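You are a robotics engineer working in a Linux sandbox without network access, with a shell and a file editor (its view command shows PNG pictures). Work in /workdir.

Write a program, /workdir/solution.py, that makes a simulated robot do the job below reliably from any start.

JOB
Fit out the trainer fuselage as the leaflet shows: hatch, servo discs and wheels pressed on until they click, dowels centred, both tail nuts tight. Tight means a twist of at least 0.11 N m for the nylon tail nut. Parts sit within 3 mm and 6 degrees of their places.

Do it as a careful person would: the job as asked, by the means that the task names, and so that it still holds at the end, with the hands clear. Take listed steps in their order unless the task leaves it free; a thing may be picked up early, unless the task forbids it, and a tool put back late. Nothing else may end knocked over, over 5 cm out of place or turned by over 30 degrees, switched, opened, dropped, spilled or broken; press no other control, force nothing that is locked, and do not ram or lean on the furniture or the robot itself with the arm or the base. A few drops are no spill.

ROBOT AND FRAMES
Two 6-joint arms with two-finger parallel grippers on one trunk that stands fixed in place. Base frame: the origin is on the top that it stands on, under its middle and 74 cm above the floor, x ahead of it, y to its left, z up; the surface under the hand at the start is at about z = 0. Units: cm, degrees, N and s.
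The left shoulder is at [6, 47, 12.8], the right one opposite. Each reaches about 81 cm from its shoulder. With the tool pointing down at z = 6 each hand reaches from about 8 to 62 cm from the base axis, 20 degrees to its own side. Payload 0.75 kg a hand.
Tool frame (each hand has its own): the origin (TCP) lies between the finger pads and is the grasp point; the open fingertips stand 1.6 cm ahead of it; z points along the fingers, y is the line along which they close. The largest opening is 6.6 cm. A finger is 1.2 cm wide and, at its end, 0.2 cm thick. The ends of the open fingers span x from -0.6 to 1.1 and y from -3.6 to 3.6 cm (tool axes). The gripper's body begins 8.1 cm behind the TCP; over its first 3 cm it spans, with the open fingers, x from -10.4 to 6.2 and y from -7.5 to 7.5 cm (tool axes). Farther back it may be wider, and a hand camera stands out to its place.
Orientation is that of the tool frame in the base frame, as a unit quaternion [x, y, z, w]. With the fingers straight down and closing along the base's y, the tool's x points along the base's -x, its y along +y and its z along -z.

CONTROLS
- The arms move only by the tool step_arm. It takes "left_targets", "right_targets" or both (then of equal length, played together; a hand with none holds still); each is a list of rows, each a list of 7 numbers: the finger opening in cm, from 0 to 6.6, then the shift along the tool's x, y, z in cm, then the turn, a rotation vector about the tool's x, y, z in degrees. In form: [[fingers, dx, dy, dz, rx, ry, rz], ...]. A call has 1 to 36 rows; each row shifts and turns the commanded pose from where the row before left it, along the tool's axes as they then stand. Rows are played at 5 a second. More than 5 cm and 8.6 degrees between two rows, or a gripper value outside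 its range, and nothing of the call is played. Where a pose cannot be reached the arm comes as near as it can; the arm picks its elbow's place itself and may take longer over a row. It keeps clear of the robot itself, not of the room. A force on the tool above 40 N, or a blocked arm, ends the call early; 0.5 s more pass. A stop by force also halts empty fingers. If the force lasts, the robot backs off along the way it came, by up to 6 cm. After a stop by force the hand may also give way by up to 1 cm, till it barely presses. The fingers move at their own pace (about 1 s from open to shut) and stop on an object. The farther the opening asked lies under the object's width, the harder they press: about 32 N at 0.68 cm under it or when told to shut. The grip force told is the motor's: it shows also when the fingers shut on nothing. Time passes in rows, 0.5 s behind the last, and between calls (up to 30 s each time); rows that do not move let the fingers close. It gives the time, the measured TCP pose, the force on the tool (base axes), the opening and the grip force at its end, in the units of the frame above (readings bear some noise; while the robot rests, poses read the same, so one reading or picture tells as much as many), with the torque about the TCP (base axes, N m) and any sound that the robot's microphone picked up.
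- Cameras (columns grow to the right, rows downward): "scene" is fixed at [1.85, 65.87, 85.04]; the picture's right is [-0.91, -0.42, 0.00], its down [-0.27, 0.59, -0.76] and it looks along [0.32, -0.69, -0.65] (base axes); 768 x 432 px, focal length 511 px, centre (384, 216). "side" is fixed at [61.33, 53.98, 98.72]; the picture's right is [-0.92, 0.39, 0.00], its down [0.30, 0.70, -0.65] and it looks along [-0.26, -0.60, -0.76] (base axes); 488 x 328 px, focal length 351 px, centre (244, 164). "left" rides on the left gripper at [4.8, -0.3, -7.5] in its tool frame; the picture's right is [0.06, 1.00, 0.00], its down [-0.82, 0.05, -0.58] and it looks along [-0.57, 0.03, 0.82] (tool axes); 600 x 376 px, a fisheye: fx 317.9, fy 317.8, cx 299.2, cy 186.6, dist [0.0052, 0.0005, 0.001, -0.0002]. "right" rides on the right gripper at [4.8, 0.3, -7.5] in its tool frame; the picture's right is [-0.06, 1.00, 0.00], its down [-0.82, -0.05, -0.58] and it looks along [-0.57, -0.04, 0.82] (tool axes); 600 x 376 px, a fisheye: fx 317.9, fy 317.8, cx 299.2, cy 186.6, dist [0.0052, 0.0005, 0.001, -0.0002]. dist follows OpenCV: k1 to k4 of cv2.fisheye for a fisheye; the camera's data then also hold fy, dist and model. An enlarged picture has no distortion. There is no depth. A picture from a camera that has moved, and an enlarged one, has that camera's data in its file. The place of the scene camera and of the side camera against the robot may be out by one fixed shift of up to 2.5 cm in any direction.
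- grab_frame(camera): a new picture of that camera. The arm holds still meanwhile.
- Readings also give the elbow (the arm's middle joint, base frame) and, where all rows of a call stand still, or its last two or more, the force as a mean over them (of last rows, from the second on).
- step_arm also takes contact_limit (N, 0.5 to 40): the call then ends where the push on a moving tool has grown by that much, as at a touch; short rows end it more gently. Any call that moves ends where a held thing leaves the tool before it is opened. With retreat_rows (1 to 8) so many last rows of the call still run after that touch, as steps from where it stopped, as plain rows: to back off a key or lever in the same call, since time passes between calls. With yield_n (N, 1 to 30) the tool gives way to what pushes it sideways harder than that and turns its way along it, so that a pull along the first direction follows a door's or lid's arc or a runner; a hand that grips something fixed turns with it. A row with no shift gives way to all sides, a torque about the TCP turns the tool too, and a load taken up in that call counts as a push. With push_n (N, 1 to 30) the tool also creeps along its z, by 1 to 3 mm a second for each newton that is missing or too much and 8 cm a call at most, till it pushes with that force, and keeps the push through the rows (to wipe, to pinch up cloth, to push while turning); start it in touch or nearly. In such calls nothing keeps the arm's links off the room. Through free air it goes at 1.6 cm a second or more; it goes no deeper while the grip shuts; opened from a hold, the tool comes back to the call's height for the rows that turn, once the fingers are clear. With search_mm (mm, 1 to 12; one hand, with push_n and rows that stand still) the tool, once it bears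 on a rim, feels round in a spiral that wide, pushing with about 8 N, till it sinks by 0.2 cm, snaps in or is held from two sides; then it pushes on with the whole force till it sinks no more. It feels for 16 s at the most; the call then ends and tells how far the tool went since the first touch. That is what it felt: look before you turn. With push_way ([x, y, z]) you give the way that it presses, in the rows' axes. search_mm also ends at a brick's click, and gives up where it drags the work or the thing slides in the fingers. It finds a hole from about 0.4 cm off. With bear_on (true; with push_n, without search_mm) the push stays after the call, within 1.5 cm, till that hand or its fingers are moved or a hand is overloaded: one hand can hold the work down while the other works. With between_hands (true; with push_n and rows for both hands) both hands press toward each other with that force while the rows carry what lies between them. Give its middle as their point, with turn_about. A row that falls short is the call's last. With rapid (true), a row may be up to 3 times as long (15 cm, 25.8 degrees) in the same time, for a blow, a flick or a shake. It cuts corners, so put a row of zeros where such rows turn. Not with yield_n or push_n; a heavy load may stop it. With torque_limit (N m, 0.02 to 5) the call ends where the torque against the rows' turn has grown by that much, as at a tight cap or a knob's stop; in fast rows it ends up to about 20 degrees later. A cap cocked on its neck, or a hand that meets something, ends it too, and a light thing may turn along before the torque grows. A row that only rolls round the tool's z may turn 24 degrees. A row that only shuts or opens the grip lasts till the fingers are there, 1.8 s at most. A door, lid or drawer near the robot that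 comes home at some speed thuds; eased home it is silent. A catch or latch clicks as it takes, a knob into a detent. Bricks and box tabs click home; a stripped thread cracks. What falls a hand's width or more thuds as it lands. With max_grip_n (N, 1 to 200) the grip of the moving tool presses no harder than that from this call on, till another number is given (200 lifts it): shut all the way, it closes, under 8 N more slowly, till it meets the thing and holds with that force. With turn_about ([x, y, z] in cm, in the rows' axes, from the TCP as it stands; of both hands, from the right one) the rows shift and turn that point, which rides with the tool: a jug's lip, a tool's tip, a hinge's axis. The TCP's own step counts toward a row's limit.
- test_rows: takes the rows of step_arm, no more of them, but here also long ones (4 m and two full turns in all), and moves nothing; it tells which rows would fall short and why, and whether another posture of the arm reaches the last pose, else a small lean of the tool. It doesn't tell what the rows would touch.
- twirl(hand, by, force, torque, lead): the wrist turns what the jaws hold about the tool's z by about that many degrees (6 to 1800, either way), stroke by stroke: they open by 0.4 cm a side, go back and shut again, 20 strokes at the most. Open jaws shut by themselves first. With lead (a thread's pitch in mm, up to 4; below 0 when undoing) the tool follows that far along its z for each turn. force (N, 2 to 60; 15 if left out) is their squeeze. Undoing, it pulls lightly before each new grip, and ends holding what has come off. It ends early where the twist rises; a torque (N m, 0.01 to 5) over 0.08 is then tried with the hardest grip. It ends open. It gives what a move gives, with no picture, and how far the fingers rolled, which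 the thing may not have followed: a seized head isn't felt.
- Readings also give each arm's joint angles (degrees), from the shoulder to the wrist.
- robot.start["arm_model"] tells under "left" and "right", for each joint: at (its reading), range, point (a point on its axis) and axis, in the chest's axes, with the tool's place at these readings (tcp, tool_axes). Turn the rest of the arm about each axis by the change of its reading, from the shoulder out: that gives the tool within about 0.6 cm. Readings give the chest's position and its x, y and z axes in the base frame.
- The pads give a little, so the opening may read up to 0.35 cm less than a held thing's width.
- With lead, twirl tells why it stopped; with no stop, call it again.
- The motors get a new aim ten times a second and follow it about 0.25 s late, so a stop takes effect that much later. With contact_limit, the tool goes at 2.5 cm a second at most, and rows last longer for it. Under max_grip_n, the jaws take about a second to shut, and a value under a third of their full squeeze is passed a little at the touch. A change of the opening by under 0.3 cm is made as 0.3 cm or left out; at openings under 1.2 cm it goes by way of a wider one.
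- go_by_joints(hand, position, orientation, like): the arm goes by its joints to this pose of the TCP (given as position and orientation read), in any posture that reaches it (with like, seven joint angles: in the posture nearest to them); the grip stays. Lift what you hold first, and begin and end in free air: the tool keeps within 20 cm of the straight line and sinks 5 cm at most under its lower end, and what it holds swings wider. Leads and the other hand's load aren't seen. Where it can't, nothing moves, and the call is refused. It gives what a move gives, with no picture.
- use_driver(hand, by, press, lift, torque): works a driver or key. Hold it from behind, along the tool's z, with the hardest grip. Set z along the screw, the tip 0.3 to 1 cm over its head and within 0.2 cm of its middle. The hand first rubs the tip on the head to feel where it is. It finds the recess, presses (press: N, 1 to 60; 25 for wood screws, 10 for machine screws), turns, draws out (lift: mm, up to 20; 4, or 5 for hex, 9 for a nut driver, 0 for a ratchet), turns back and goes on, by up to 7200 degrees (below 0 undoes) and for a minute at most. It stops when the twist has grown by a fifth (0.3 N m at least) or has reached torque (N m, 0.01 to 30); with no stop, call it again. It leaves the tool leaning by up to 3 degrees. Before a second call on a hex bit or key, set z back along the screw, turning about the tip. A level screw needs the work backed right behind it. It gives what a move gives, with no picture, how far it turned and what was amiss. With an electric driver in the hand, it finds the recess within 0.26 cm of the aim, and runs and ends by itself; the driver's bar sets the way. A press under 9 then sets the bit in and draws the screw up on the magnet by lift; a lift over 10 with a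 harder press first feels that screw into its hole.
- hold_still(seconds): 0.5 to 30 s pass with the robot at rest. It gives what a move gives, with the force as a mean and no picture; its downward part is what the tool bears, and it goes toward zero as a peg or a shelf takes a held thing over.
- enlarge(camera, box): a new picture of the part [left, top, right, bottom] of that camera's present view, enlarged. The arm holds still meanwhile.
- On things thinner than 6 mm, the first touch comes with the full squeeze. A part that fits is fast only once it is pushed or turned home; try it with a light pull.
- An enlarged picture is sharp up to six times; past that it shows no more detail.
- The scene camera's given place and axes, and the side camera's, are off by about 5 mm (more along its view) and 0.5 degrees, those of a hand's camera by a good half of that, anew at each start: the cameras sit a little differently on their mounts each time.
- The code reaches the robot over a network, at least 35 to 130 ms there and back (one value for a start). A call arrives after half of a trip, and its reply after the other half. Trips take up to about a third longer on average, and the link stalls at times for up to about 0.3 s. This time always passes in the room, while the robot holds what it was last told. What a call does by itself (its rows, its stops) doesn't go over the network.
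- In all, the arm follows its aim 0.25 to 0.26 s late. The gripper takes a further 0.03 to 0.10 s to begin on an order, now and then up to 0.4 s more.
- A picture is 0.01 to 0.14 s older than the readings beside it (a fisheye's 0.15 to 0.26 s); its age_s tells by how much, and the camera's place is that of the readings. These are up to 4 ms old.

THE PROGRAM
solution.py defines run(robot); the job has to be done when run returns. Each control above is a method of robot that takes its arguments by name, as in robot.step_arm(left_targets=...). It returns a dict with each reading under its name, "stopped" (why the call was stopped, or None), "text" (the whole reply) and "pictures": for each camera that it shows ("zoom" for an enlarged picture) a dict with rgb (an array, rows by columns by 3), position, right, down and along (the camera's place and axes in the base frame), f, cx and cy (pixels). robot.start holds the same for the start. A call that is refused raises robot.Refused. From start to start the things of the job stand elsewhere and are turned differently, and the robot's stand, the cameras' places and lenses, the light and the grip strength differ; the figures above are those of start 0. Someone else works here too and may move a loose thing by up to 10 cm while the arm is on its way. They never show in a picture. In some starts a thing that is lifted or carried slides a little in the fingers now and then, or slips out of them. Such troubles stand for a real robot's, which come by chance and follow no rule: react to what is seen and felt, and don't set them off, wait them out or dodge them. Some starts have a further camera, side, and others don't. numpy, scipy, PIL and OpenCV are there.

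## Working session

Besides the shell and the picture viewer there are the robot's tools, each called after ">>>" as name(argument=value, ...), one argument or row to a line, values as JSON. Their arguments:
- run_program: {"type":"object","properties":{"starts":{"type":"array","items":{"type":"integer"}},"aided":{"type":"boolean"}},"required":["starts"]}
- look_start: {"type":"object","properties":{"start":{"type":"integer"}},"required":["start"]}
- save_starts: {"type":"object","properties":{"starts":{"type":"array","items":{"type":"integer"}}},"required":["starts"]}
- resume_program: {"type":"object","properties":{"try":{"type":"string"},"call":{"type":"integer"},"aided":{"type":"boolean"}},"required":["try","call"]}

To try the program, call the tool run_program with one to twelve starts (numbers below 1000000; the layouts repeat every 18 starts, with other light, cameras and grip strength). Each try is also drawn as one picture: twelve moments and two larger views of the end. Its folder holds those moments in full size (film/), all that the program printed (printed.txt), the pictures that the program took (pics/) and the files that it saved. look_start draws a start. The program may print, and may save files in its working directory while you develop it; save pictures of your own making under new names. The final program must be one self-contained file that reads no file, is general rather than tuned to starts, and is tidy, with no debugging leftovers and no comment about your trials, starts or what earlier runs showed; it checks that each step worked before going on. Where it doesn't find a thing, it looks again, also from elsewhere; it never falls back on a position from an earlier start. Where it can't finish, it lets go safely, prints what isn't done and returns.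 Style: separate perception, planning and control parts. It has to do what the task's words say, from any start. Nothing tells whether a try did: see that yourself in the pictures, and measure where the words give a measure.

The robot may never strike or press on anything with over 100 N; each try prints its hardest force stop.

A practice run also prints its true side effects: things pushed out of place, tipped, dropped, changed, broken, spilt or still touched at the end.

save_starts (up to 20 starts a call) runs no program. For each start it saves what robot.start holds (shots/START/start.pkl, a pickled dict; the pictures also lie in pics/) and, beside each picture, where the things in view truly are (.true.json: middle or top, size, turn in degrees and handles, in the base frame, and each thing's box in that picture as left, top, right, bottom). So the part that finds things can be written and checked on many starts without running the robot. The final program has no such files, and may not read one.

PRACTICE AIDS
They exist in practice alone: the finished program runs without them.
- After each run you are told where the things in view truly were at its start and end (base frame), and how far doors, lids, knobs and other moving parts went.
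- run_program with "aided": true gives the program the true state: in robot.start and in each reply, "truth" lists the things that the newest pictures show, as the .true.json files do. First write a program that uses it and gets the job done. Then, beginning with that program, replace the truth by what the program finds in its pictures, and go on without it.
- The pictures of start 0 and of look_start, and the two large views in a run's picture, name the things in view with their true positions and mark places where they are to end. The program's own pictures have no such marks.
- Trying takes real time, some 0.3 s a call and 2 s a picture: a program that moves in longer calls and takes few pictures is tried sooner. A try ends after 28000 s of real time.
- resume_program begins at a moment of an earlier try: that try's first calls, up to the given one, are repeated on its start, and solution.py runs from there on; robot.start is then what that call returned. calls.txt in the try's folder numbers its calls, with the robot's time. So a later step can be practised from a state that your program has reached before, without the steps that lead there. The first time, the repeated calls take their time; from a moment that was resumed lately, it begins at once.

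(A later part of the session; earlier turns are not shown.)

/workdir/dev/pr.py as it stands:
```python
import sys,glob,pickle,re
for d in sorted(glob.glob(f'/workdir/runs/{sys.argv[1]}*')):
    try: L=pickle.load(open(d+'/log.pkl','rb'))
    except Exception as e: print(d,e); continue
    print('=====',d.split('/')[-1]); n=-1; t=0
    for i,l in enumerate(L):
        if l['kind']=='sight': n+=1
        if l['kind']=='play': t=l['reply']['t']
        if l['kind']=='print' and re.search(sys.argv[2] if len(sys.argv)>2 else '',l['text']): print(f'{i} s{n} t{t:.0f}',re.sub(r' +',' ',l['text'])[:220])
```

View /workdir/v/a.png

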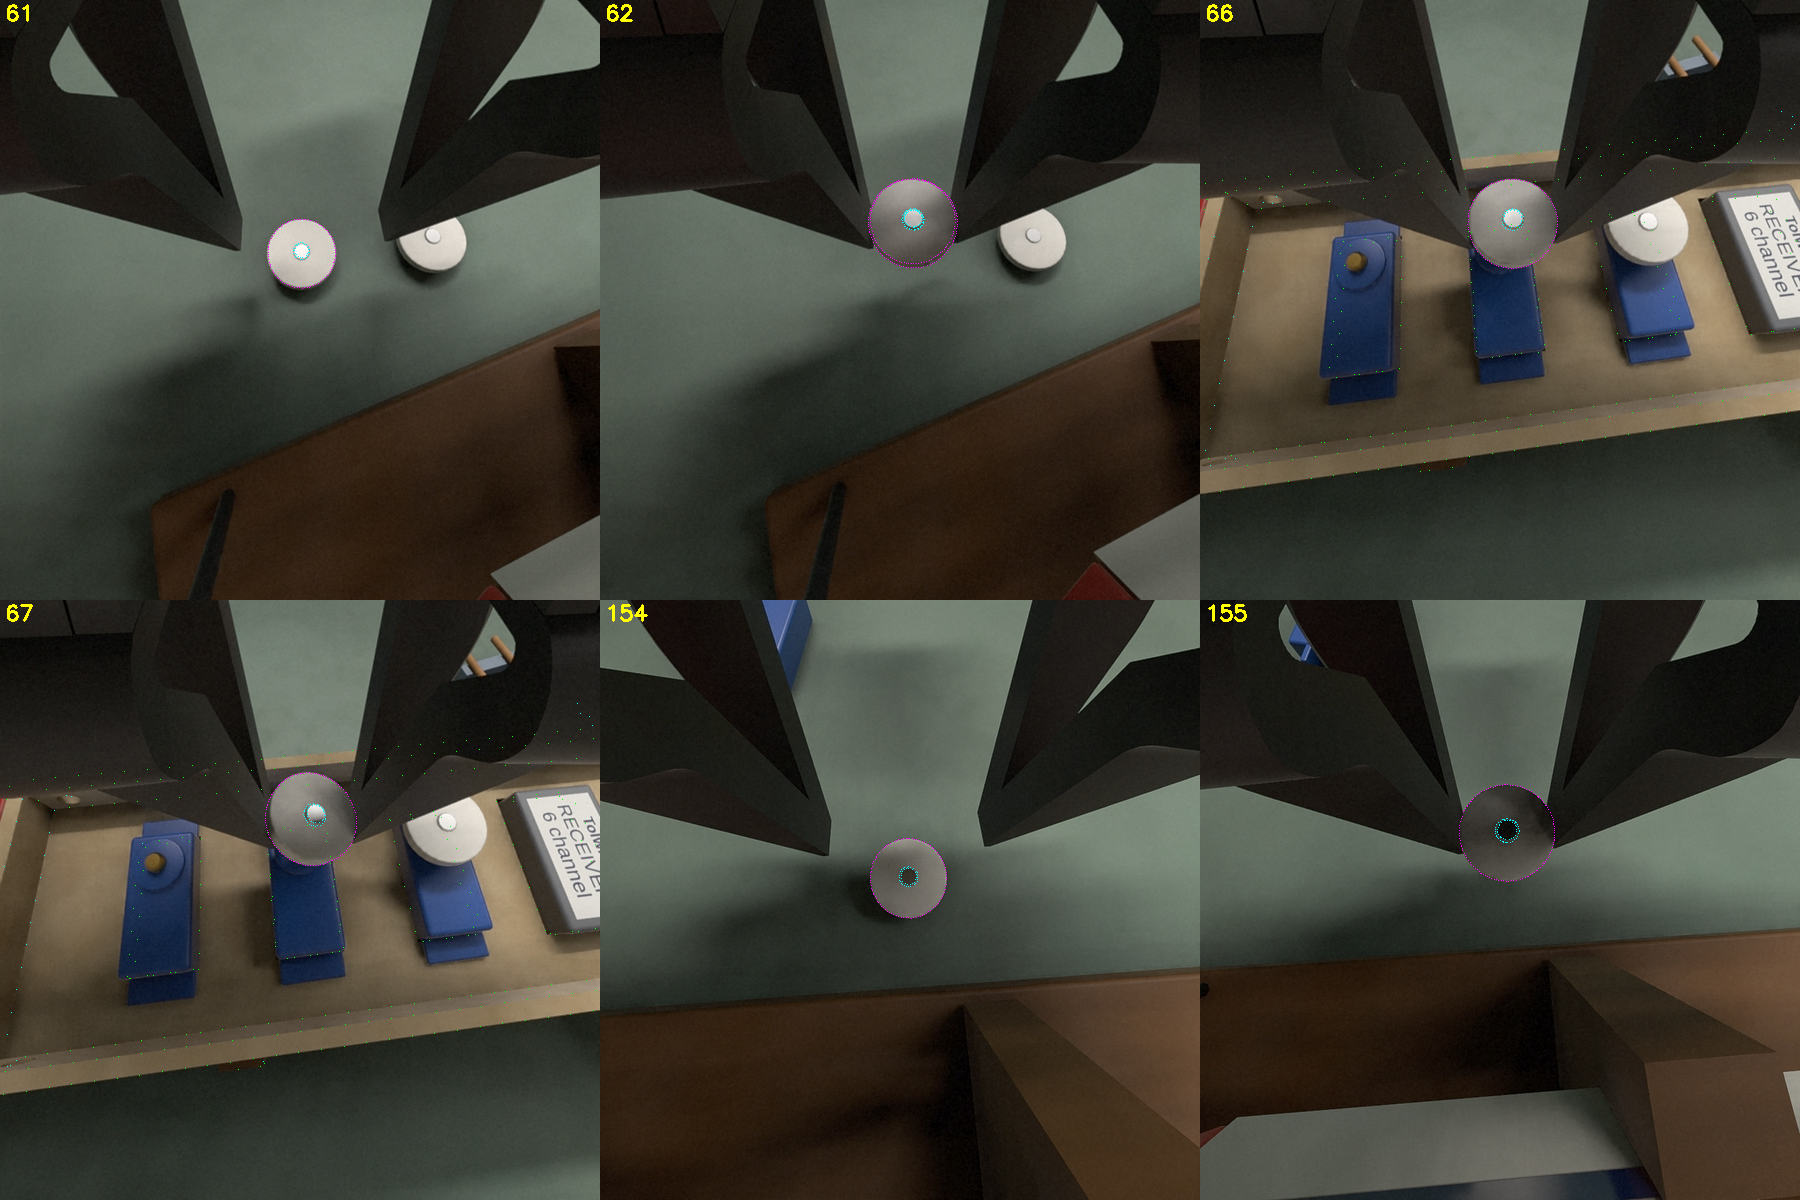

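```bash
cd /workdir && head -5 runs/025_start11/calls.txt | cut -c1-200; python dev/show.py 025_start11 1612 1730 | cut -c1-200 | grep -v homed; python dev/show.py 025_start11 p 211 212 216 217 219 224
```

```text
1 0.8 s go_by_joints
2 1.6 s go_by_joints
3 5.2 s step_arm
4 8.4 s step_arm
5 8.4 s enlarge
1612   fit s211 wheel q0.87 n181 s4.1 d [-0.24  0.15 -0.31] [ 0.09 -0.02  0.76]
1616 t1209.5 l take/stroke/follow n6  tip [12.34 14.99  3.1 ] lag [-0.24  0.21  0.    0.09  0.04  0.02] ++++-- F [ 0.3 -1.5  3.2] o6.57  
1619 t1212.6 l carry_out/take/set_fingers n1  tip [12.33 14.98  1.89] lag [-0.25  0.16  0.14  0.12 -0.14 -0.04] ++++-- F [ 0.  -1.6  5.9] o5.19  
1620 >> wheel grip miss [ 0.09 -0.05 -0.03] width -0.31 tilt 0.43 left 29.9
1621 t1214.2 l carry_out/slide/follow n5  tip [12.46 15.02  5.38] lag [-0.3   1.12  1.06  0.08 -0.16  0.07] +--++- F [-0.9  0.  -3.3] o5.19  
1623   fit s212 wheel q0.89 n374 s1.4 d [ 0.07 -0.06  0.16] [ 0.18 -1.26 -0.01]
1624 t1223.6 l go/travel/follow n36  tip [-10.11 -12.3    3.05] lag [ 0.21  0.03  1.7   0.16 -0.55  0.52] -++-+- F [-1.2  0.6  2.1] o5.19  
1626   fit s213 wheel q0.82 n363 s0.4 d [ 0.01  0.01 -0.03] [-0.61 -0.59  0.21]
1627   fit s213 wheel q0.82 n361 s0.2 d [ 0.    0.01 -0.03] [-0.6  -0.41  0.21]
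1628   fit s213 fuselage q0.51 n850 s2.0 d [ 0.03 -0.02  0.01] [ 0.25  0.03 -0.19]
1633   fit s214 wheel q0.82 n363 s0.1 d [ 0. -0.  0.] [ 0.   -0.32  0.04]
1634   fit s214 wheel q0.82 n362 s0.1 d [ 0. -0.  0.] [-0.   -0.27  0.04]
1635   fit s214 fuselage q0.52 n833 s1.7 d [-0.01  0.    0.03] [ 0.23  0.02 -0.16]
1641   fit s215 wheel q0.82 n365 s0.2 d [0. 0. 0.] [-0.01 -0.38  0.  ]
1642   fit s215 wheel q0.82 n362 s0.1 d [ 0.  0. -0.] [-0.02 -0.2   0.01]
1643   fit s215 fuselage q0.53 n776 s4.1 d [ 0.03  0.17 -0.01] [ 0.6  -0.02 -0.34]
1649   fit s216 wheel q0.82 n369 s0.1 d [-0. -0. -0.] [ 0.   -0.21  0.03]
1650   fit s216 wheel q0.82 n366 s0.0 d [-0.  0. -0.] [-0.02 -0.07  0.03]
1651   fit s216 fuselage q0.54 n743 s2.2 d [-0.03  0.01 -0.12] [ 0.27 -0.05 -0.14]
1654 >> right wheel try 0 miss [ 0.07 -0.11 -0.07]
1656 t1238.6 l enter/wiggle/push n11  tip [-10.35 -11.46   3.15] lag [ 1.66  1.21  0.77  0.86  0.15 -0.09] ------ F [-9.4  9.7 -0.3] o5.18  
1658 >> wiggled [-0.14  0.8  -0.07]
1660   fit s217 wheel q0.80 n357 s0.1 d [-0.    0.01  0.01] [ 0.06 -0.09 -0.08]
1661   fit s217 wheel q0.81 n354 s0.0 d [-0.    0.01  0.01] [ 0.07  0.02 -0.07]
1662   fit s217 fuselage q0.54 n909 s1.7 d [-0.02 -0.02  0.09] [-0.14  0.25 -0.03]
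1663 t1240.7 l insert/stroke/follow n2  tip [-10.21 -10.94   3.16] lag [0.27 2.5  0.13 0.17 0.12 0.04] --+--+ F [14.  -9.  -1.5] o5.18  
1664 >> right wheel short 1.08 
1665 t1241.7 l insert/let_go/set_fingers n1  tip [-10.19 -10.95   3.27] lag [ 0.24  2.18  0.55  0.24 -0.17  0.12] --+--+ F [12.6 -7.5 -2.1] o6.17  
1666 t1243.5 l shove/slide/follow n6  tip [-10.01 -12.66   3.5 ] lag [-0.29  0.83  0.65  0.37  0.12 -0.12] ++--++ F [0.3 0.4 0.8] o6.17  
1667 t1244.6 l let_go/shove/set_fingers n1  tip [-10.02 -12.56   3.49] lag [-0.3   1.06  0.17  0.41  0.68 -0.31] ++--++ F [-13.    7.6   0.6] o4.48  
1668 >> shove from [ 0.02 -1.24  0.09] 4.48
1669 t1246.4 l shove/stroke/follow n6  tip [-10.03 -11.4    3.38] lag [ 0.32  2.39  0.15  0.39  0.18 -0.31] --+--+ F [13.3 -7.8 -1.8] o4.48  
1670 >> shoved 1.45 1.08 [ 0.01 -0.08 -0.03] 
1671 t1249.2 l press/wiggle/push n11  tip [-10.06 -11.31   3.42] lag [ 3.02  1.2   0.48  0.62 -1.15  0.14] ------ F [ 8.6  1.  -0.9] o4.54  
1672 >> press 10 [-0.03  0.01  0.02] 
1673 t1252.0 l press/wiggle/push n11  tip [-10.08 -11.27   3.46] lag [ 5.41  1.11 -0.11  1.29 -1.6  -0.11] ------ F [21.6 -2.9 -0.2] o4.56  
1674 >> press 18 [-0.04  0.05  0.06] 
1675 t1254.2 l press/wiggle/push n11  tip [ -9.97 -11.24   3.48] lag [ 7.95  0.85 -0.28  1.68 -2.11  0.24] ------ F [ 2.6 -1.1  0.7] o4.51 stopped in row 9 (left hand): the arm was blocked; the comman
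1676 >> right wheel TROUBLE stopped in row 9 (left hand): the arm was blocked; the commanded pose is now the measured one at [ -9.59 -10.75   3.91] from [12.26 14.83  2.72]
1677 t1258.2 l go/travel/follow n15  tip [-2.37 -2.48 28.86] lag [ 0.14  0.36 -0.03  0.01 -0.02 -0.61] --++++ F [ 6.2 -6.6  3.1] o6.59  
1679   fit s218 fuselage q0.73 n193 s1.1 d [ 0.03 -0.04  0.06] [ 0.03 -0.03 -0.01]
1680 t1265.9 l go/travel/follow n22  tip [20.51 15.52  8.53] lag [-0.21 -0.31  0.21 -0.42 -0.77 -0.02] +-+--+ F [ 4.  -4.1  0.6] o6.59  
1682   fit s219 wheel q0.86 n202 s1.1 d [-0.03  0.14 -0.08] [ 0.04  0.02 -0.4 ]
1686 t1270.3 l take/stroke/follow n6  tip [20.72 15.92  3.12] lag [ 0.17  0.3  -0.21  0.12  0.4  -0.34] -++--+ F [ 0.5 -0.7  3.1] o6.59  
1689 t1273.3 l carry_out/take/set_fingers n1  tip [20.65 15.92  1.85] lag [ 0.25  0.33 -0.04 -0.11 -0.02  0.21] -++--+ F [ 2.7 -0.3  4.7] o5.17  
1690 >> wheel grip miss [-0.07  0.04 -0.09] width -0.33 tilt 1.6 left 30.2
1691 t1274.9 l carry_out/slide/follow n5  tip [20.74 16.02  5.31] lag [ 0.25  0.93  1.04 -0.07 -0.06  0.26] ---++- F [-0.3  0.3 -4.3] o5.17  
1693   fit s220 wheel q0.88 n387 s1.2 d [-0.07 -0.05  0.15] [ 0.34 -0.08 -0.11]
1694 t1285.7 l go/travel/follow n35  tip [-10.08 -12.81   3.3 ] lag [-0.27  0.81  0.48  0.53  0.35 -0.05] ++--+- F [-3.   1.5  2. ] o5.17  
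1696   fit s221 wheel q0.73 n278 s0.6 d [-0.    0.02 -0.05] [-1.22 -0.24  0.28]
1697   fit s221 wheel q0.73 n277 s0.3 d [-0.    0.02 -0.05] [-1.25 -0.43  0.28]
1698   fit s221 fuselage q0.57 n579 s1.9 d [-0.02  0.02  0.  ] [ 0.24 -0.01 -0.24]
1703   fit s222 wheel q0.68 n221 s0.4 d [-0.   -0.01 -0.  ] [-0.08 -0.92 -0.1 ]
1704   fit s222 wheel q0.68 n222 s0.9 d [ 0.   -0.    0.01] [ 0.28 -2.12 -0.18]
1705   fit s222 fuselage q0.51 n692 s0.8 d [ 0.02  0.02 -0.02] [ 0.04 -0.02  0.03]
1711   fit s223 wheel q0.69 n235 s0.4 d [ 0.   -0.    0.01] [ 0.19 -1.02 -0.1 ]
1712   fit s223 wheel q0.69 n236 s0.4 d [ 0.   -0.    0.01] [ 0.15 -0.98 -0.09]
1713   fit s223 fuselage q0.54 n637 s1.0 d [0.02 0.02 0.02] [ 0.05 -0.01  0.05]
1719   fit s224 wheel q0.70 n244 s0.2 d [ 0.  0. -0.] [-0.05 -0.41  0.06]
1720   fit s224 wheel q0.69 n245 s0.2 d [ 0.  0. -0.] [ 0.01 -0.4   0.05]
1721   fit s224 fuselage q0.57 n594 s0.7 d [ 0.   -0.    0.02] [ 0.05 -0.    0.02]
1724 >> right wheel try 0 miss [ 0.03 -0.13  0.11]
1726 t1300.7 l enter/wiggle/push n11  tip [-10.31 -12.31   3.94] lag [ 2.06  0.89  0.54  0.23 -0.66  0.1 ] ------ F [3.  1.6 0.8] o5.17  
1728 >> wiggled [-0.07 -0.12  0.7 ]
```

View /workdir/v/a.png

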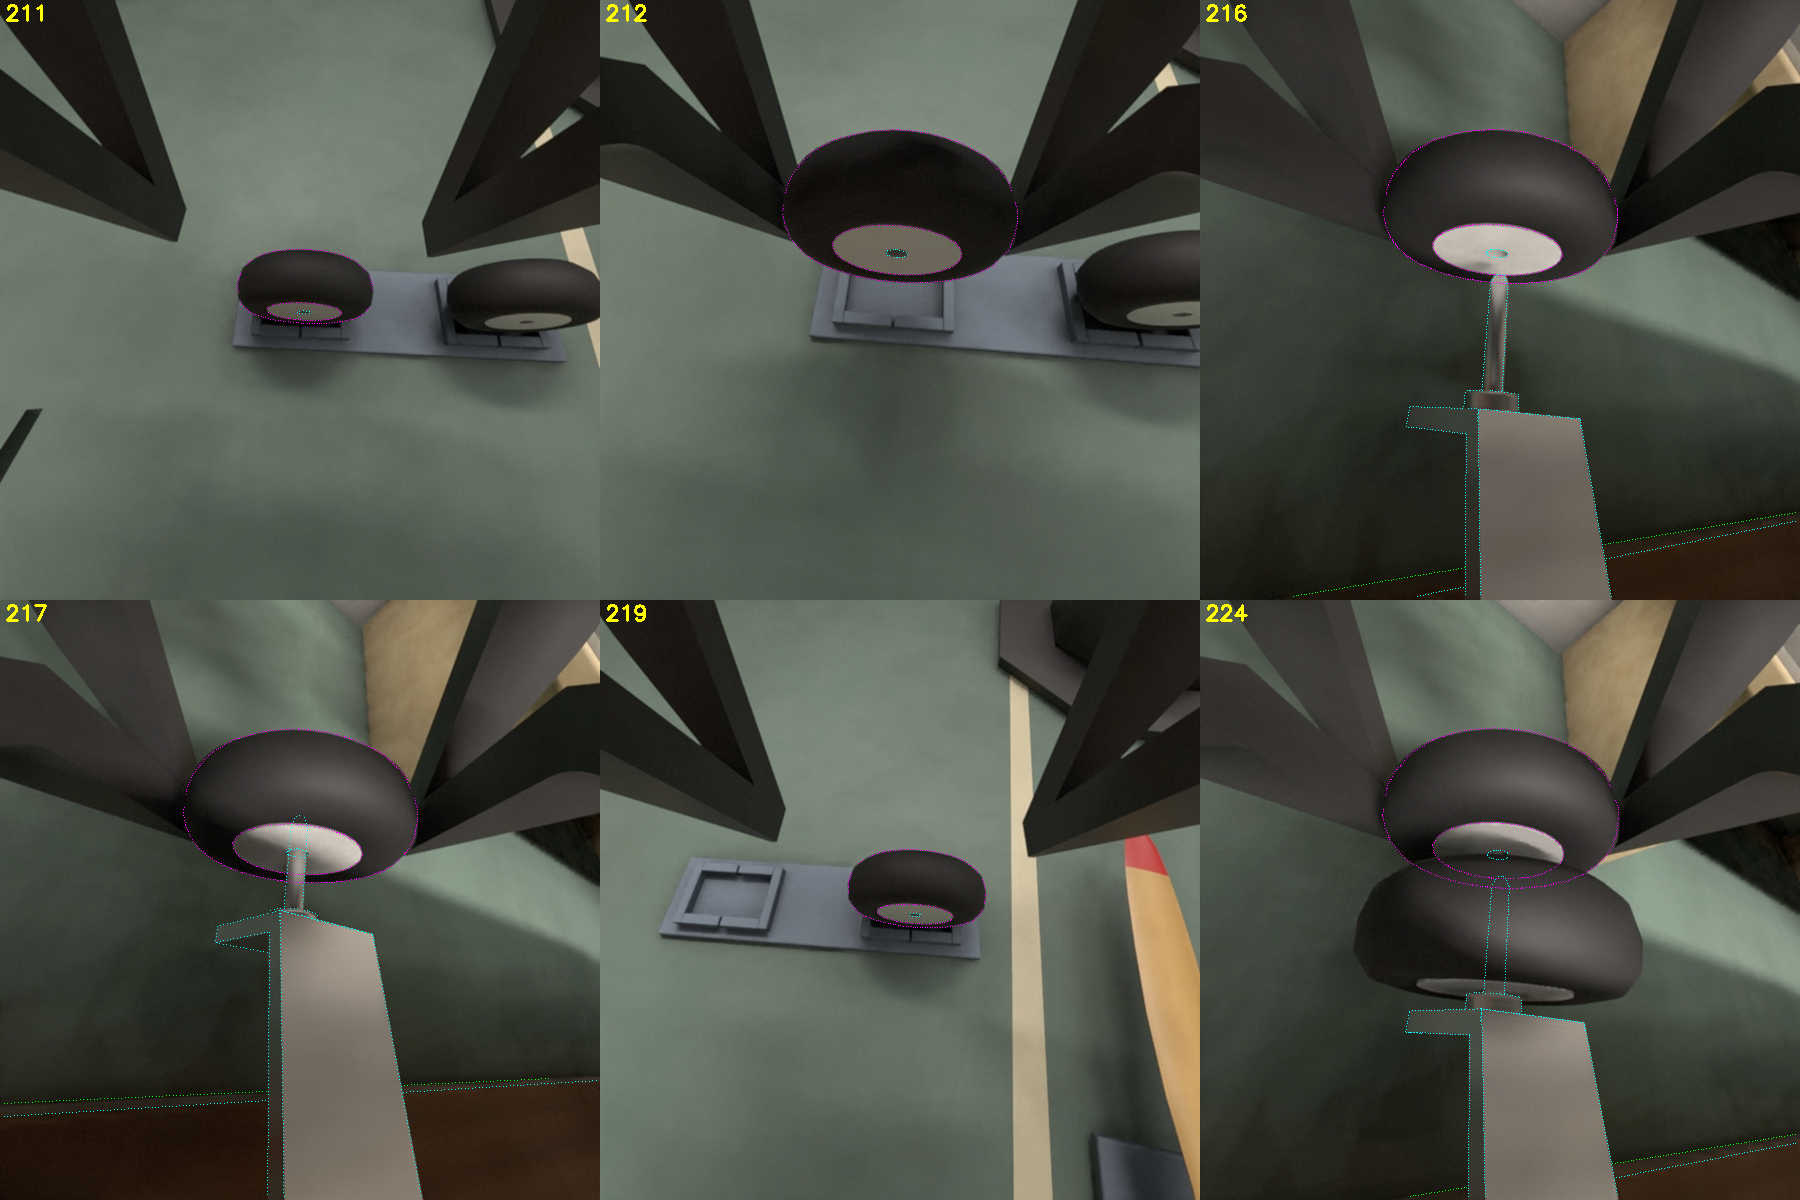

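```bash
cd /workdir && for s in 6 1 13 17; do python dev/pr.py 025_start$s | cut -c1-150 | head -64; done
```

```text
===== 025_start6
49 s11 t104 tail nut grip miss [ 0.02 -0.11 0.09] width -0.15 tilt 19.78 right 29.1
67 s14 t114 spot try 0 miss [-0.09 -0.01 -0.08]
68 s14 t114 spot short -0.08 
74 s15 t122 spot seen 0.53 short -0.12 aside 0.06 angle 0.9
84 s16 t137 tail nut grip miss [ 0.01 -0.03 -0.05] width -0.18 tilt 9.45 right 29.4
103 s19 t144 spot try 0 miss [ 0.04 -0. -0.16]
104 s19 t144 spot short -0.16 
110 s20 t152 spot seen 0.7 short 0.04 aside 0.07 angle 4.63
119 s21 t165 drag [0.03 0.13 0.11] [-2.1, 2.5, 17.1]
121 s21 t166 drag [-0.59 0.12 0.11] [-3.7, -5.0, 17.3]
123 s21 t167 drag [-0.81 0.09 0.14] [-2.2, -7.3, 15.5]
125 s21 t168 drag [-0.79 0.11 0.13] [-1.1, -7.8, 15.3]
127 s21 t169 drag [-0.83 0.04 0.13] [-1.2, -7.2, 16.1]
129 s21 t171 dragged from [-71.13 5.2 2.14] -6.36
135 s22 t177 dragged to [-70.59 5.16 2.18] -6.96
144 s23 t189 drag [-0.02 0.11 0.05] [-0.8, 2.7, 14.2]
146 s23 t190 drag [-0.58 0.06 0.05] [0.6, -6.0, 11.9]
148 s23 t191 drag [-0.68 -0.05 0.05] [0.5, -6.8, 13.0]
150 s23 t192 drag [-0.64 -0.11 0.04] [2.0, -5.1, 12.5]
152 s23 t193 drag [-0.58 -0.1 0.02] [1.8, -5.8, 12.6]
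154 s23 t194 dragged from [-70.62 5.14 2.15] -7.25
161 s24 t200 dragged to [-68.5 4.97 2.15] -7.03
171 s25 t214 tailplane grip miss [-0.03 0.03 -0.09] width -0.1 tilt 0.45 right 29.3
187 s28 t220 tailplane try 0 miss [-0.05 -0.09 -0.09]
194 s29 t229 wiggled [ 0.18 -0. -0.73]
200 s30 t233 tailplane short 0.12 
206 s31 t236 tailplane seen 0.95 short 0.11 aside 0.02 angle 0.34
219 s32 t253 fin grip miss [-0.21 0.08 -0.09] width -0.02 tilt 8.09 left 29.2
238 s35 t262 spot try 0 miss [-0.03 -0.03 -0.03]
239 s35 t262 spot short -0.03 
245 s36 t271 spot seen 0.7 short 0.12 aside 0.01 angle 0.38
257 s37 t294 fin grip miss [ 0.28 -0.1 0.14] width -0.02 tilt 15.14 right 28.5
276 s40 t304 fin try 0 miss [ 0.04 -0.06 -0.17]
283 s41 t312 fin short 0.1 
289 s42 t316 fin seen 0.68 short 0.21 aside 0.08 angle 0.56
300 s43 t329 tail nut grip miss [-0.01 0.16 -0.03] width -0.1 tilt 1.85 right 29.2
319 s46 t341 left tail nut try 0 miss [-0.09 -0.03 -0.17]
326 s47 t348 left tail nut short 0.31 
332 s48 t351 left tail nut seen 0.9 short 0.22 aside 0.14 angle 0.48
333 s48 t351 left tail nut FAILED there is no room to turn it
344 s49 t365 tail nut grip miss [-0.02 0.13 -0.01] width -0.23 tilt 14.49 right 28.9
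379 s54 t373 right tail nut try 0 miss [0.04 0.08 0.23]
383 s54 t389 wiggled [-0.1 -0.11 -0.49]
388 s55 t389 right tail nut short 0.3 
394 s56 t393 right tail nut seen 0.9 short 0.21 aside 0.09 angle 4.0
395 s56 t393 right tail nut FAILED there is no room to turn it
397 s56 t399 real 650 cpu 79
===== 025_start1
48 s11 t100 drag [0.03 0.01 0.18] [-0.4, 1.5, 14.5]
50 s11 t101 drag [-0.29 0.01 0.19] [1.6, -6.4, 11.9]
52 s11 t102 drag [-0.3 0.02 0.19] [2.9, -6.5, 11.7]
54 s11 t103 drag [-0.35 -0.05 0.2 ] [1.4, -7.3, 12.4]
56 s11 t104 drag [-0.34 -0.08 0.22] [2.1, -6.2, 12.8]
58 s11 t106 dragged from [-71.05 14.78 2.12] 5.45
63 s12 t112 dragged to [-69.87 14.94 2.06] 4.38
72 s13 t125 drag [0.07 0.07 0.08] [-2.5, 3.4, 18.1]
74 s13 t126 drag [-0.3 -0.05 0.11] [1.8, -5.8, 10.7]
76 s13 t127 drag [-0.34 -0.15 0.12] [1.5, -6.7, 11.6]
78 s13 t128 drag [-0.41 -0.25 0.12] [0.8, -7.7, 13.0]
80 s13 t129 drag [-0.36 -0.26 0.12] [1.7, -6.1, 11.6]
82 s13 t131 dragged from [-70.3 14.75 2.14] 4.34
88 s14 t137 dragged to [-69.9 14.95 2.11] 3.25
97 s15 t149 drag [0.08 0.14 0.12] [-0.9, -0.1, 15.2]
99 s15 t150 drag [-0.33 0.06 0.1 ] [-1.2, -6.1, 13.1]
101 s15 t151 drag [-0.2 -0.06 0.11] [0.9, -5.7, 11.2]
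103 s15 t152 drag [-0.35 -0.08 0.13] [2.1, -6.9, 11.0]
105 s15 t153 drag [-0.35 -0.09 0.12] [1.7, -6.5, 11.8]
107 s15 t155 dragged from [-69.99 14.72 2.13] 3.12
113 s16 t161 dragged to [-69.16 14.86 2.11] 1.89
122 s17 t172 drag [-0. 0.02 0.19] [-0.7, 1.7, 18.4]
124 s17 t173 drag [-0.49 -0.03 0.19] [0.9, -6.9, 13.3]
126 s17 t174 drag [-0.62 -0.08 0.19] [0.8, -7.7, 14.6]
128 s17 t175 drag [-0.49 -0.14 0.19] [2.8, -7.3, 15.1]
130 s17 t176 drag [-0.48 -0.17 0.22] [1.3, -6.8, 15.8]
132 s17 t177 dragged from [-69.22 14.64 2.1 ] 1.77
138 s18 t183 dragged to [-68.56 14.85 2.09] -0.35
147 s19 t194 drag [0.08 0.05 0.13] [0.3, 0.4, 16.6]
149 s19 t195 drag [-0.33 0.05 0.14] [1.4, -6.4, 13.8]
151 s19 t196 drag [-0.43 0.03 0.13] [2.8, -6.7, 12.8]
153 s19 t197 drag [-0.42 0.03 0.12] [2.2, -7.8, 12.2]
155 s19 t198 drag [-0.34 0.02 0.17] [0.9, -5.7, 15.8]
157 s19 t199 dragged from [-68.68 14.65 2.08] -0.44
163 s20 t204 dragged to [-68.19 14.82 2.06] -2.26
172 s21 t224 drag [0.02 0. 0.2 ] [0.9, 1.9, 20.6]
174 s21 t226 drag [-0.32 0.03 0.21] [0.1, -4.5, 16.1]
176 s21 t226 drag [-0.49 0.03 0.21] [2.2, -6.7, 13.5]
178 s21 t227 drag [-0.5 0.02 0.21] [1.8, -7.0, 14.1]
180 s21 t228 drag [-0.4 0. 0.25] [1.2, -6.8, 16.0]
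182 s21 t230 dragged from [-68.3 14.66 2.07] -2.36
188 s22 t238 dragged to [-67.86 14.85 2.07] -3.78
190 s22 t242 tailplane TROUBLE out of reach at [-67.86 14.85 2.07] from [-67.86 14.85 2.07]
202 s24 t250 oint angles"],
 ~~~~~~~~~~~~~~~~~~~~~~~^^^^^^^^^^^^^^^^^^^^^^^^^^^^^^^^^^^^^^^^^^^^^^^^^^^^^^^^^^^^^^^^^^^^^^^^^^^^^^^^^^^^^^^^^^^^^^^^^^^^^
 orientation=Rotation.from_matrix(self.command[:3, :3]).as_quat().tolist()))
 ^
203 s24 t250 real 472 cpu 64
===== 025_start10
51 s11 t100 tank grip miss [-0.13 0.11 -0.03] width -0.11 tilt 14.91 left 33.2
70 s14 t109 tank try 0 miss [-0.04 -0.2 0.02]
74 s14 t117 wiggled [-0.22 0.07 -0.62]
79 s15 t117 tank short 0.04 
85 s16 t122 tank seen 0.85 short -0.02 aside 0.1 angle 0.54
96 s17 t137 hatch grip miss [-0.01 0.09 -0.04] width -0.12 tilt 15.26 left 33.4
112 s20 t144 hatch try 0 miss [ 0.04 -0.03 -0.04]
114 s20 t151 press 10 [-0. 0.02 0.19] 
116 s20 t154 press 18 [0.03 0.04 0.05] snap
118 s20 t155 hatch short 0.05 snap
124 s21 t158 hatch seen 0.91 short 0.07 aside 0.05 angle 0.43
137 s22 t179 battery pack grip miss [-0.03 -0.06 -0.04] width -0.08 tilt 21.88 right 32.3
156 s25 t186 battery pack try 0 miss [-0.05 -0.03 -0.17]
164 s26 t194 battery pack short 0.15 
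===== 025_start13
49 s11 t101 tail nut grip miss [-0.07 0.06 0.01] width -0.11 tilt 34.43 right 26.2
73 s15 t113 spot try 0 miss [0.17 0.12 0.25]
74 s15 t113 spot short 0.25 
80 s16 t124 spot seen 0.96 short 0.15 aside 0.2 angle 1.43
89 s17 t138 drag [0.07 0.08 0.09] [-3.2, -1.1, 18.3]
91 s17 t138 drag [0.75 0.06 0.09] [0.3, 8.3, 14.0]
93 s17 t139 drag [1.37 0.04 0.1 ] [-1.4, 11.9, 15.4]
95 s17 t140 drag [1.85 0.04 0.13] [-2.6, 15.4, 16.6]
97 s17 t141 drag [0.78 0.08 0.04] [-2.4, 6.3, 15.6]
99 s17 t143 dragged from [-67.58 -2.09 2.12] -31.96
104 s18 t148 dragged to [-68.62 -2.54 2.16] -27.62
113 s19 t171 drag [0.13 0.13 0.02] [-2.7, 0.2, 15.3]
115 s19 t172 drag [0.47 0.08 0.02] [-2.4, 5.2, 14.5]
117 s19 t173 drag [0.64 0.05 0.04] [-2.4, 7.2, 13.5]
119 s19 t174 drag [0.49 0.05 0.03] [-3.3, 5.1, 12.3]
121 s19 t175 drag [0.72 0.06 0.02] [-3.9, 7.1, 13.3]
123 s19 t176 dragged from [-68.44 -2.26 2.13] -27.46
128 s20 t193 dragged to [-69.25 -2.64 2.16] -23.44
139 s21 t205 tailplane grip miss [-0. 0.07 -0.12] width -0.12 tilt 15.04 right 26.9
155 s24 t210 tailplane try 0 miss [ 0.11 0.04 -0.02]
162 s25 t218 wiggled [-0.04 0.12 -0.76]
181 s28 t218 tailplane try 1 miss [-0. 0.02 -0.03]
188 s29 t230 wiggled [-0.02 0.14 -0.69]
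200 s31 t230 tailplane try 2 miss [ 0.06 -0. -0.04]
204 s31 t239 wiggled [-0.08 -0.02 -0.58]
216 s33 t239 tailplane try 3 miss [ 0.01 0.04 -0.07]
220 s33 t248 wiggled [-0.06 0.11 -0.16]
229 s34 t248 tailplane try 4 miss [-0.04 -0.01 0.08]
233 s34 t257 wiggled [0.07 0.05 0.05]
242 s35 t257 tailplane try 5 miss [-0.07 0.03 -0.01]
249 s36 t267 stuck 1.76 0.26 0.65
252 s36 t271 stuck 0.65 -0.05 0.63
253 s36 t271 tailplane short 0.63 
259 s37 t274 tailplane seen 0.99 short 0.17 aside 0.01 angle 0.36
272 s38 t291 fin grip miss [ 0.02 -0.02 -0.15] width -0.03 tilt 7.55 left 27.3
281 s40 t299 fin TROUBLE it is not in the hand as it was at [ 12.03 -16.2 5.78] from [ 12.03 -16.2 5.78]
297 s42 t307 spot try 0 miss [ 0.02 -0.14 0.12]
298 s42 t307 spot short 0.12 
314 s44 t335 fin grip miss [-0.06 0.09 -0.17] width -0.03 tilt 15.2 left 26.5
333 s47 t343 spot try 0 miss [-0.26 0.07 0.32]
334 s47 t343 spot short 0.32 
340 s48 t352 spot seen 0.72 short 0.04 aside 0.18 angle 0.23
345 s49 t365 fin TROUBLE it is not where it was at [-27.21 31.52 5.64] from [-27.21 31.52 5.64]
367 s51 t381 fin grip miss [-0.03 -0.01 -0.07] width -0.03 tilt 14.97 right 27.1
386 s54 t388 fin try 0 miss [-0.02 -0.02 -0.22]
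394 s55 t398 stuck 0.98 -0.05 0.41
397 s55 t402 stuck 0.41 -0.05 0.4
398 s55 t402 fin short 0.4 
404 s56 t406 fin seen 0.59 short 0.89 aside 0.24 angle 2.68
405 s56 t406 fin NOT SEATED
416 s57 t417 fin grip miss [ 0.16 0.16 -0.11] width -0.03 tilt 4.72 right 27.0
423 s58 t421 stuck 0.54 -0.05 0.51
424 s58 t421 fin short 0.51 
430 s59 t425 fin seen 0.59 short 0.51 aside 0.12 angle 0.71
431 s59 t425 fin NOT SEATED
442 s60 t435 fin grip miss [ 0.13 0.14 -0.21] width -0.03 tilt 7.88 right 27.5
449 s61 t439 stuck 0.4 -0.05 0.39
450 s61 t439 fin short 0.39 
456 s62 t443 fin seen 0.63 short 0.28 aside 0.09 angle 0.32
467 s63 t455 tail nut grip miss [0.02 0.13 0.01] width -0.14 tilt 15.17 right 26.8
486 s66 t462 left tail nut try 0 miss [-0. -0.03 -0.11]
490 s66 t469 wiggled [-0.16 -0.21 -0.13]
499 s67 t469 left tail nut try 1 miss [ 0.01 -0.03 -0.09]
===== 025_start17
49 s11 t100 tail nut grip miss [ 0.08 -0. 0.04] width -0.12 tilt 4.8 right 32.9
68 s14 t110 spot try 0 miss [-0.11 -0.02 -0.26]
69 s14 t110 spot short -0.26 
75 s15 t118 spot seen 0.81 short -0.28 aside 0.03 angle 0.74
85 s16 t133 tailplane grip miss [-0.19 -0.16 0.02] width -0.14 tilt 15.3 right 32.5
101 s19 t138 tailplane try 0 miss [-0.04 0.01 -0.34]
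107 s20 t146 tailplane short 0.14 
113 s21 t148 tailplane seen 0.95 short 0.14 aside 0.06 angle 0.41
119 s22 t158 fin TROUBLE it is not where it was at [ 9.11 -13.81 5.62] from [ 9.11 -13.81 5.62]
133 s24 t177 fin grip miss [-0.09 -0.25 0.08] width -0.04 tilt 23.69 left 33.3
152 s27 t192 spot try 0 miss [-0.14 -0.18 0.12]
153 s27 t192 spot short 0.12 
159 s28 t200 spot seen 0.7 short 0.45 aside 0.21 angle 0.88
171 s29 t227 fin grip miss [ 0.01 -0.1 -0.05] width -0.04 tilt 0.09 right 33.1
190 s32 t235 fin try 0 miss [-0.05 -0.02 -0.15]
197 s33 t242 fin short 0.15 
203 s34 t246 fin seen 0.62 short 0.27 aside 0.06 angle 0.28
214 s35 t259 tail nut grip miss [ 0.03 -0.03 0.07] width -0.12 tilt 4.72 right 32.7
232 s38 t268 left tail nut try 0 miss [-0.09 -0.01 -0.13]
236 s38 t276 wiggled [-0.04 -0.13 -0.59]
241 s39 t278 left tail nut short 0.34 
247 s40 t280 left tail nut seen 0.92 short 0.25 aside 0.18 angle 1.26
248 s40 t280 left tail nut FAILED there is no room to turn it
259 s41 t293 tail nut grip miss [ 0.02 0.02 -0.02] width -0.18 tilt 14.94 right 33.2
277 s44 t301 right tail nut try 0 miss [-0.01 -0.02 -0.26]
284 s45 t308 right tail nut short 0.28 
290 s46 t310 right tail nut seen 0.91 short 0.23 aside 0.05 angle 1.74
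291 s46 t310 right tail nut FAILED there is no room to turn it
293 s46 t316 real 573 cpu 69Traceback (most recent call last):
  File "/workdir/dev/pr.py", line 9, in <module>
    if l['kind']=='print' and re.search(sys.argv[2] if len(sys.argv)>2 else '',l['text']): print(f'{i} s{n} t{t:.0f}',re.sub(r' +',' ',l['text'])[:220])
                                                                                           ~~~~~^^^^^^^^^^^^^^^^^^^^^^^^^^^^^^^^^^^^^^^^^^^^^^^^^^^^^^^^
BrokenPipeError: [Errno 32] Broken pipe
```

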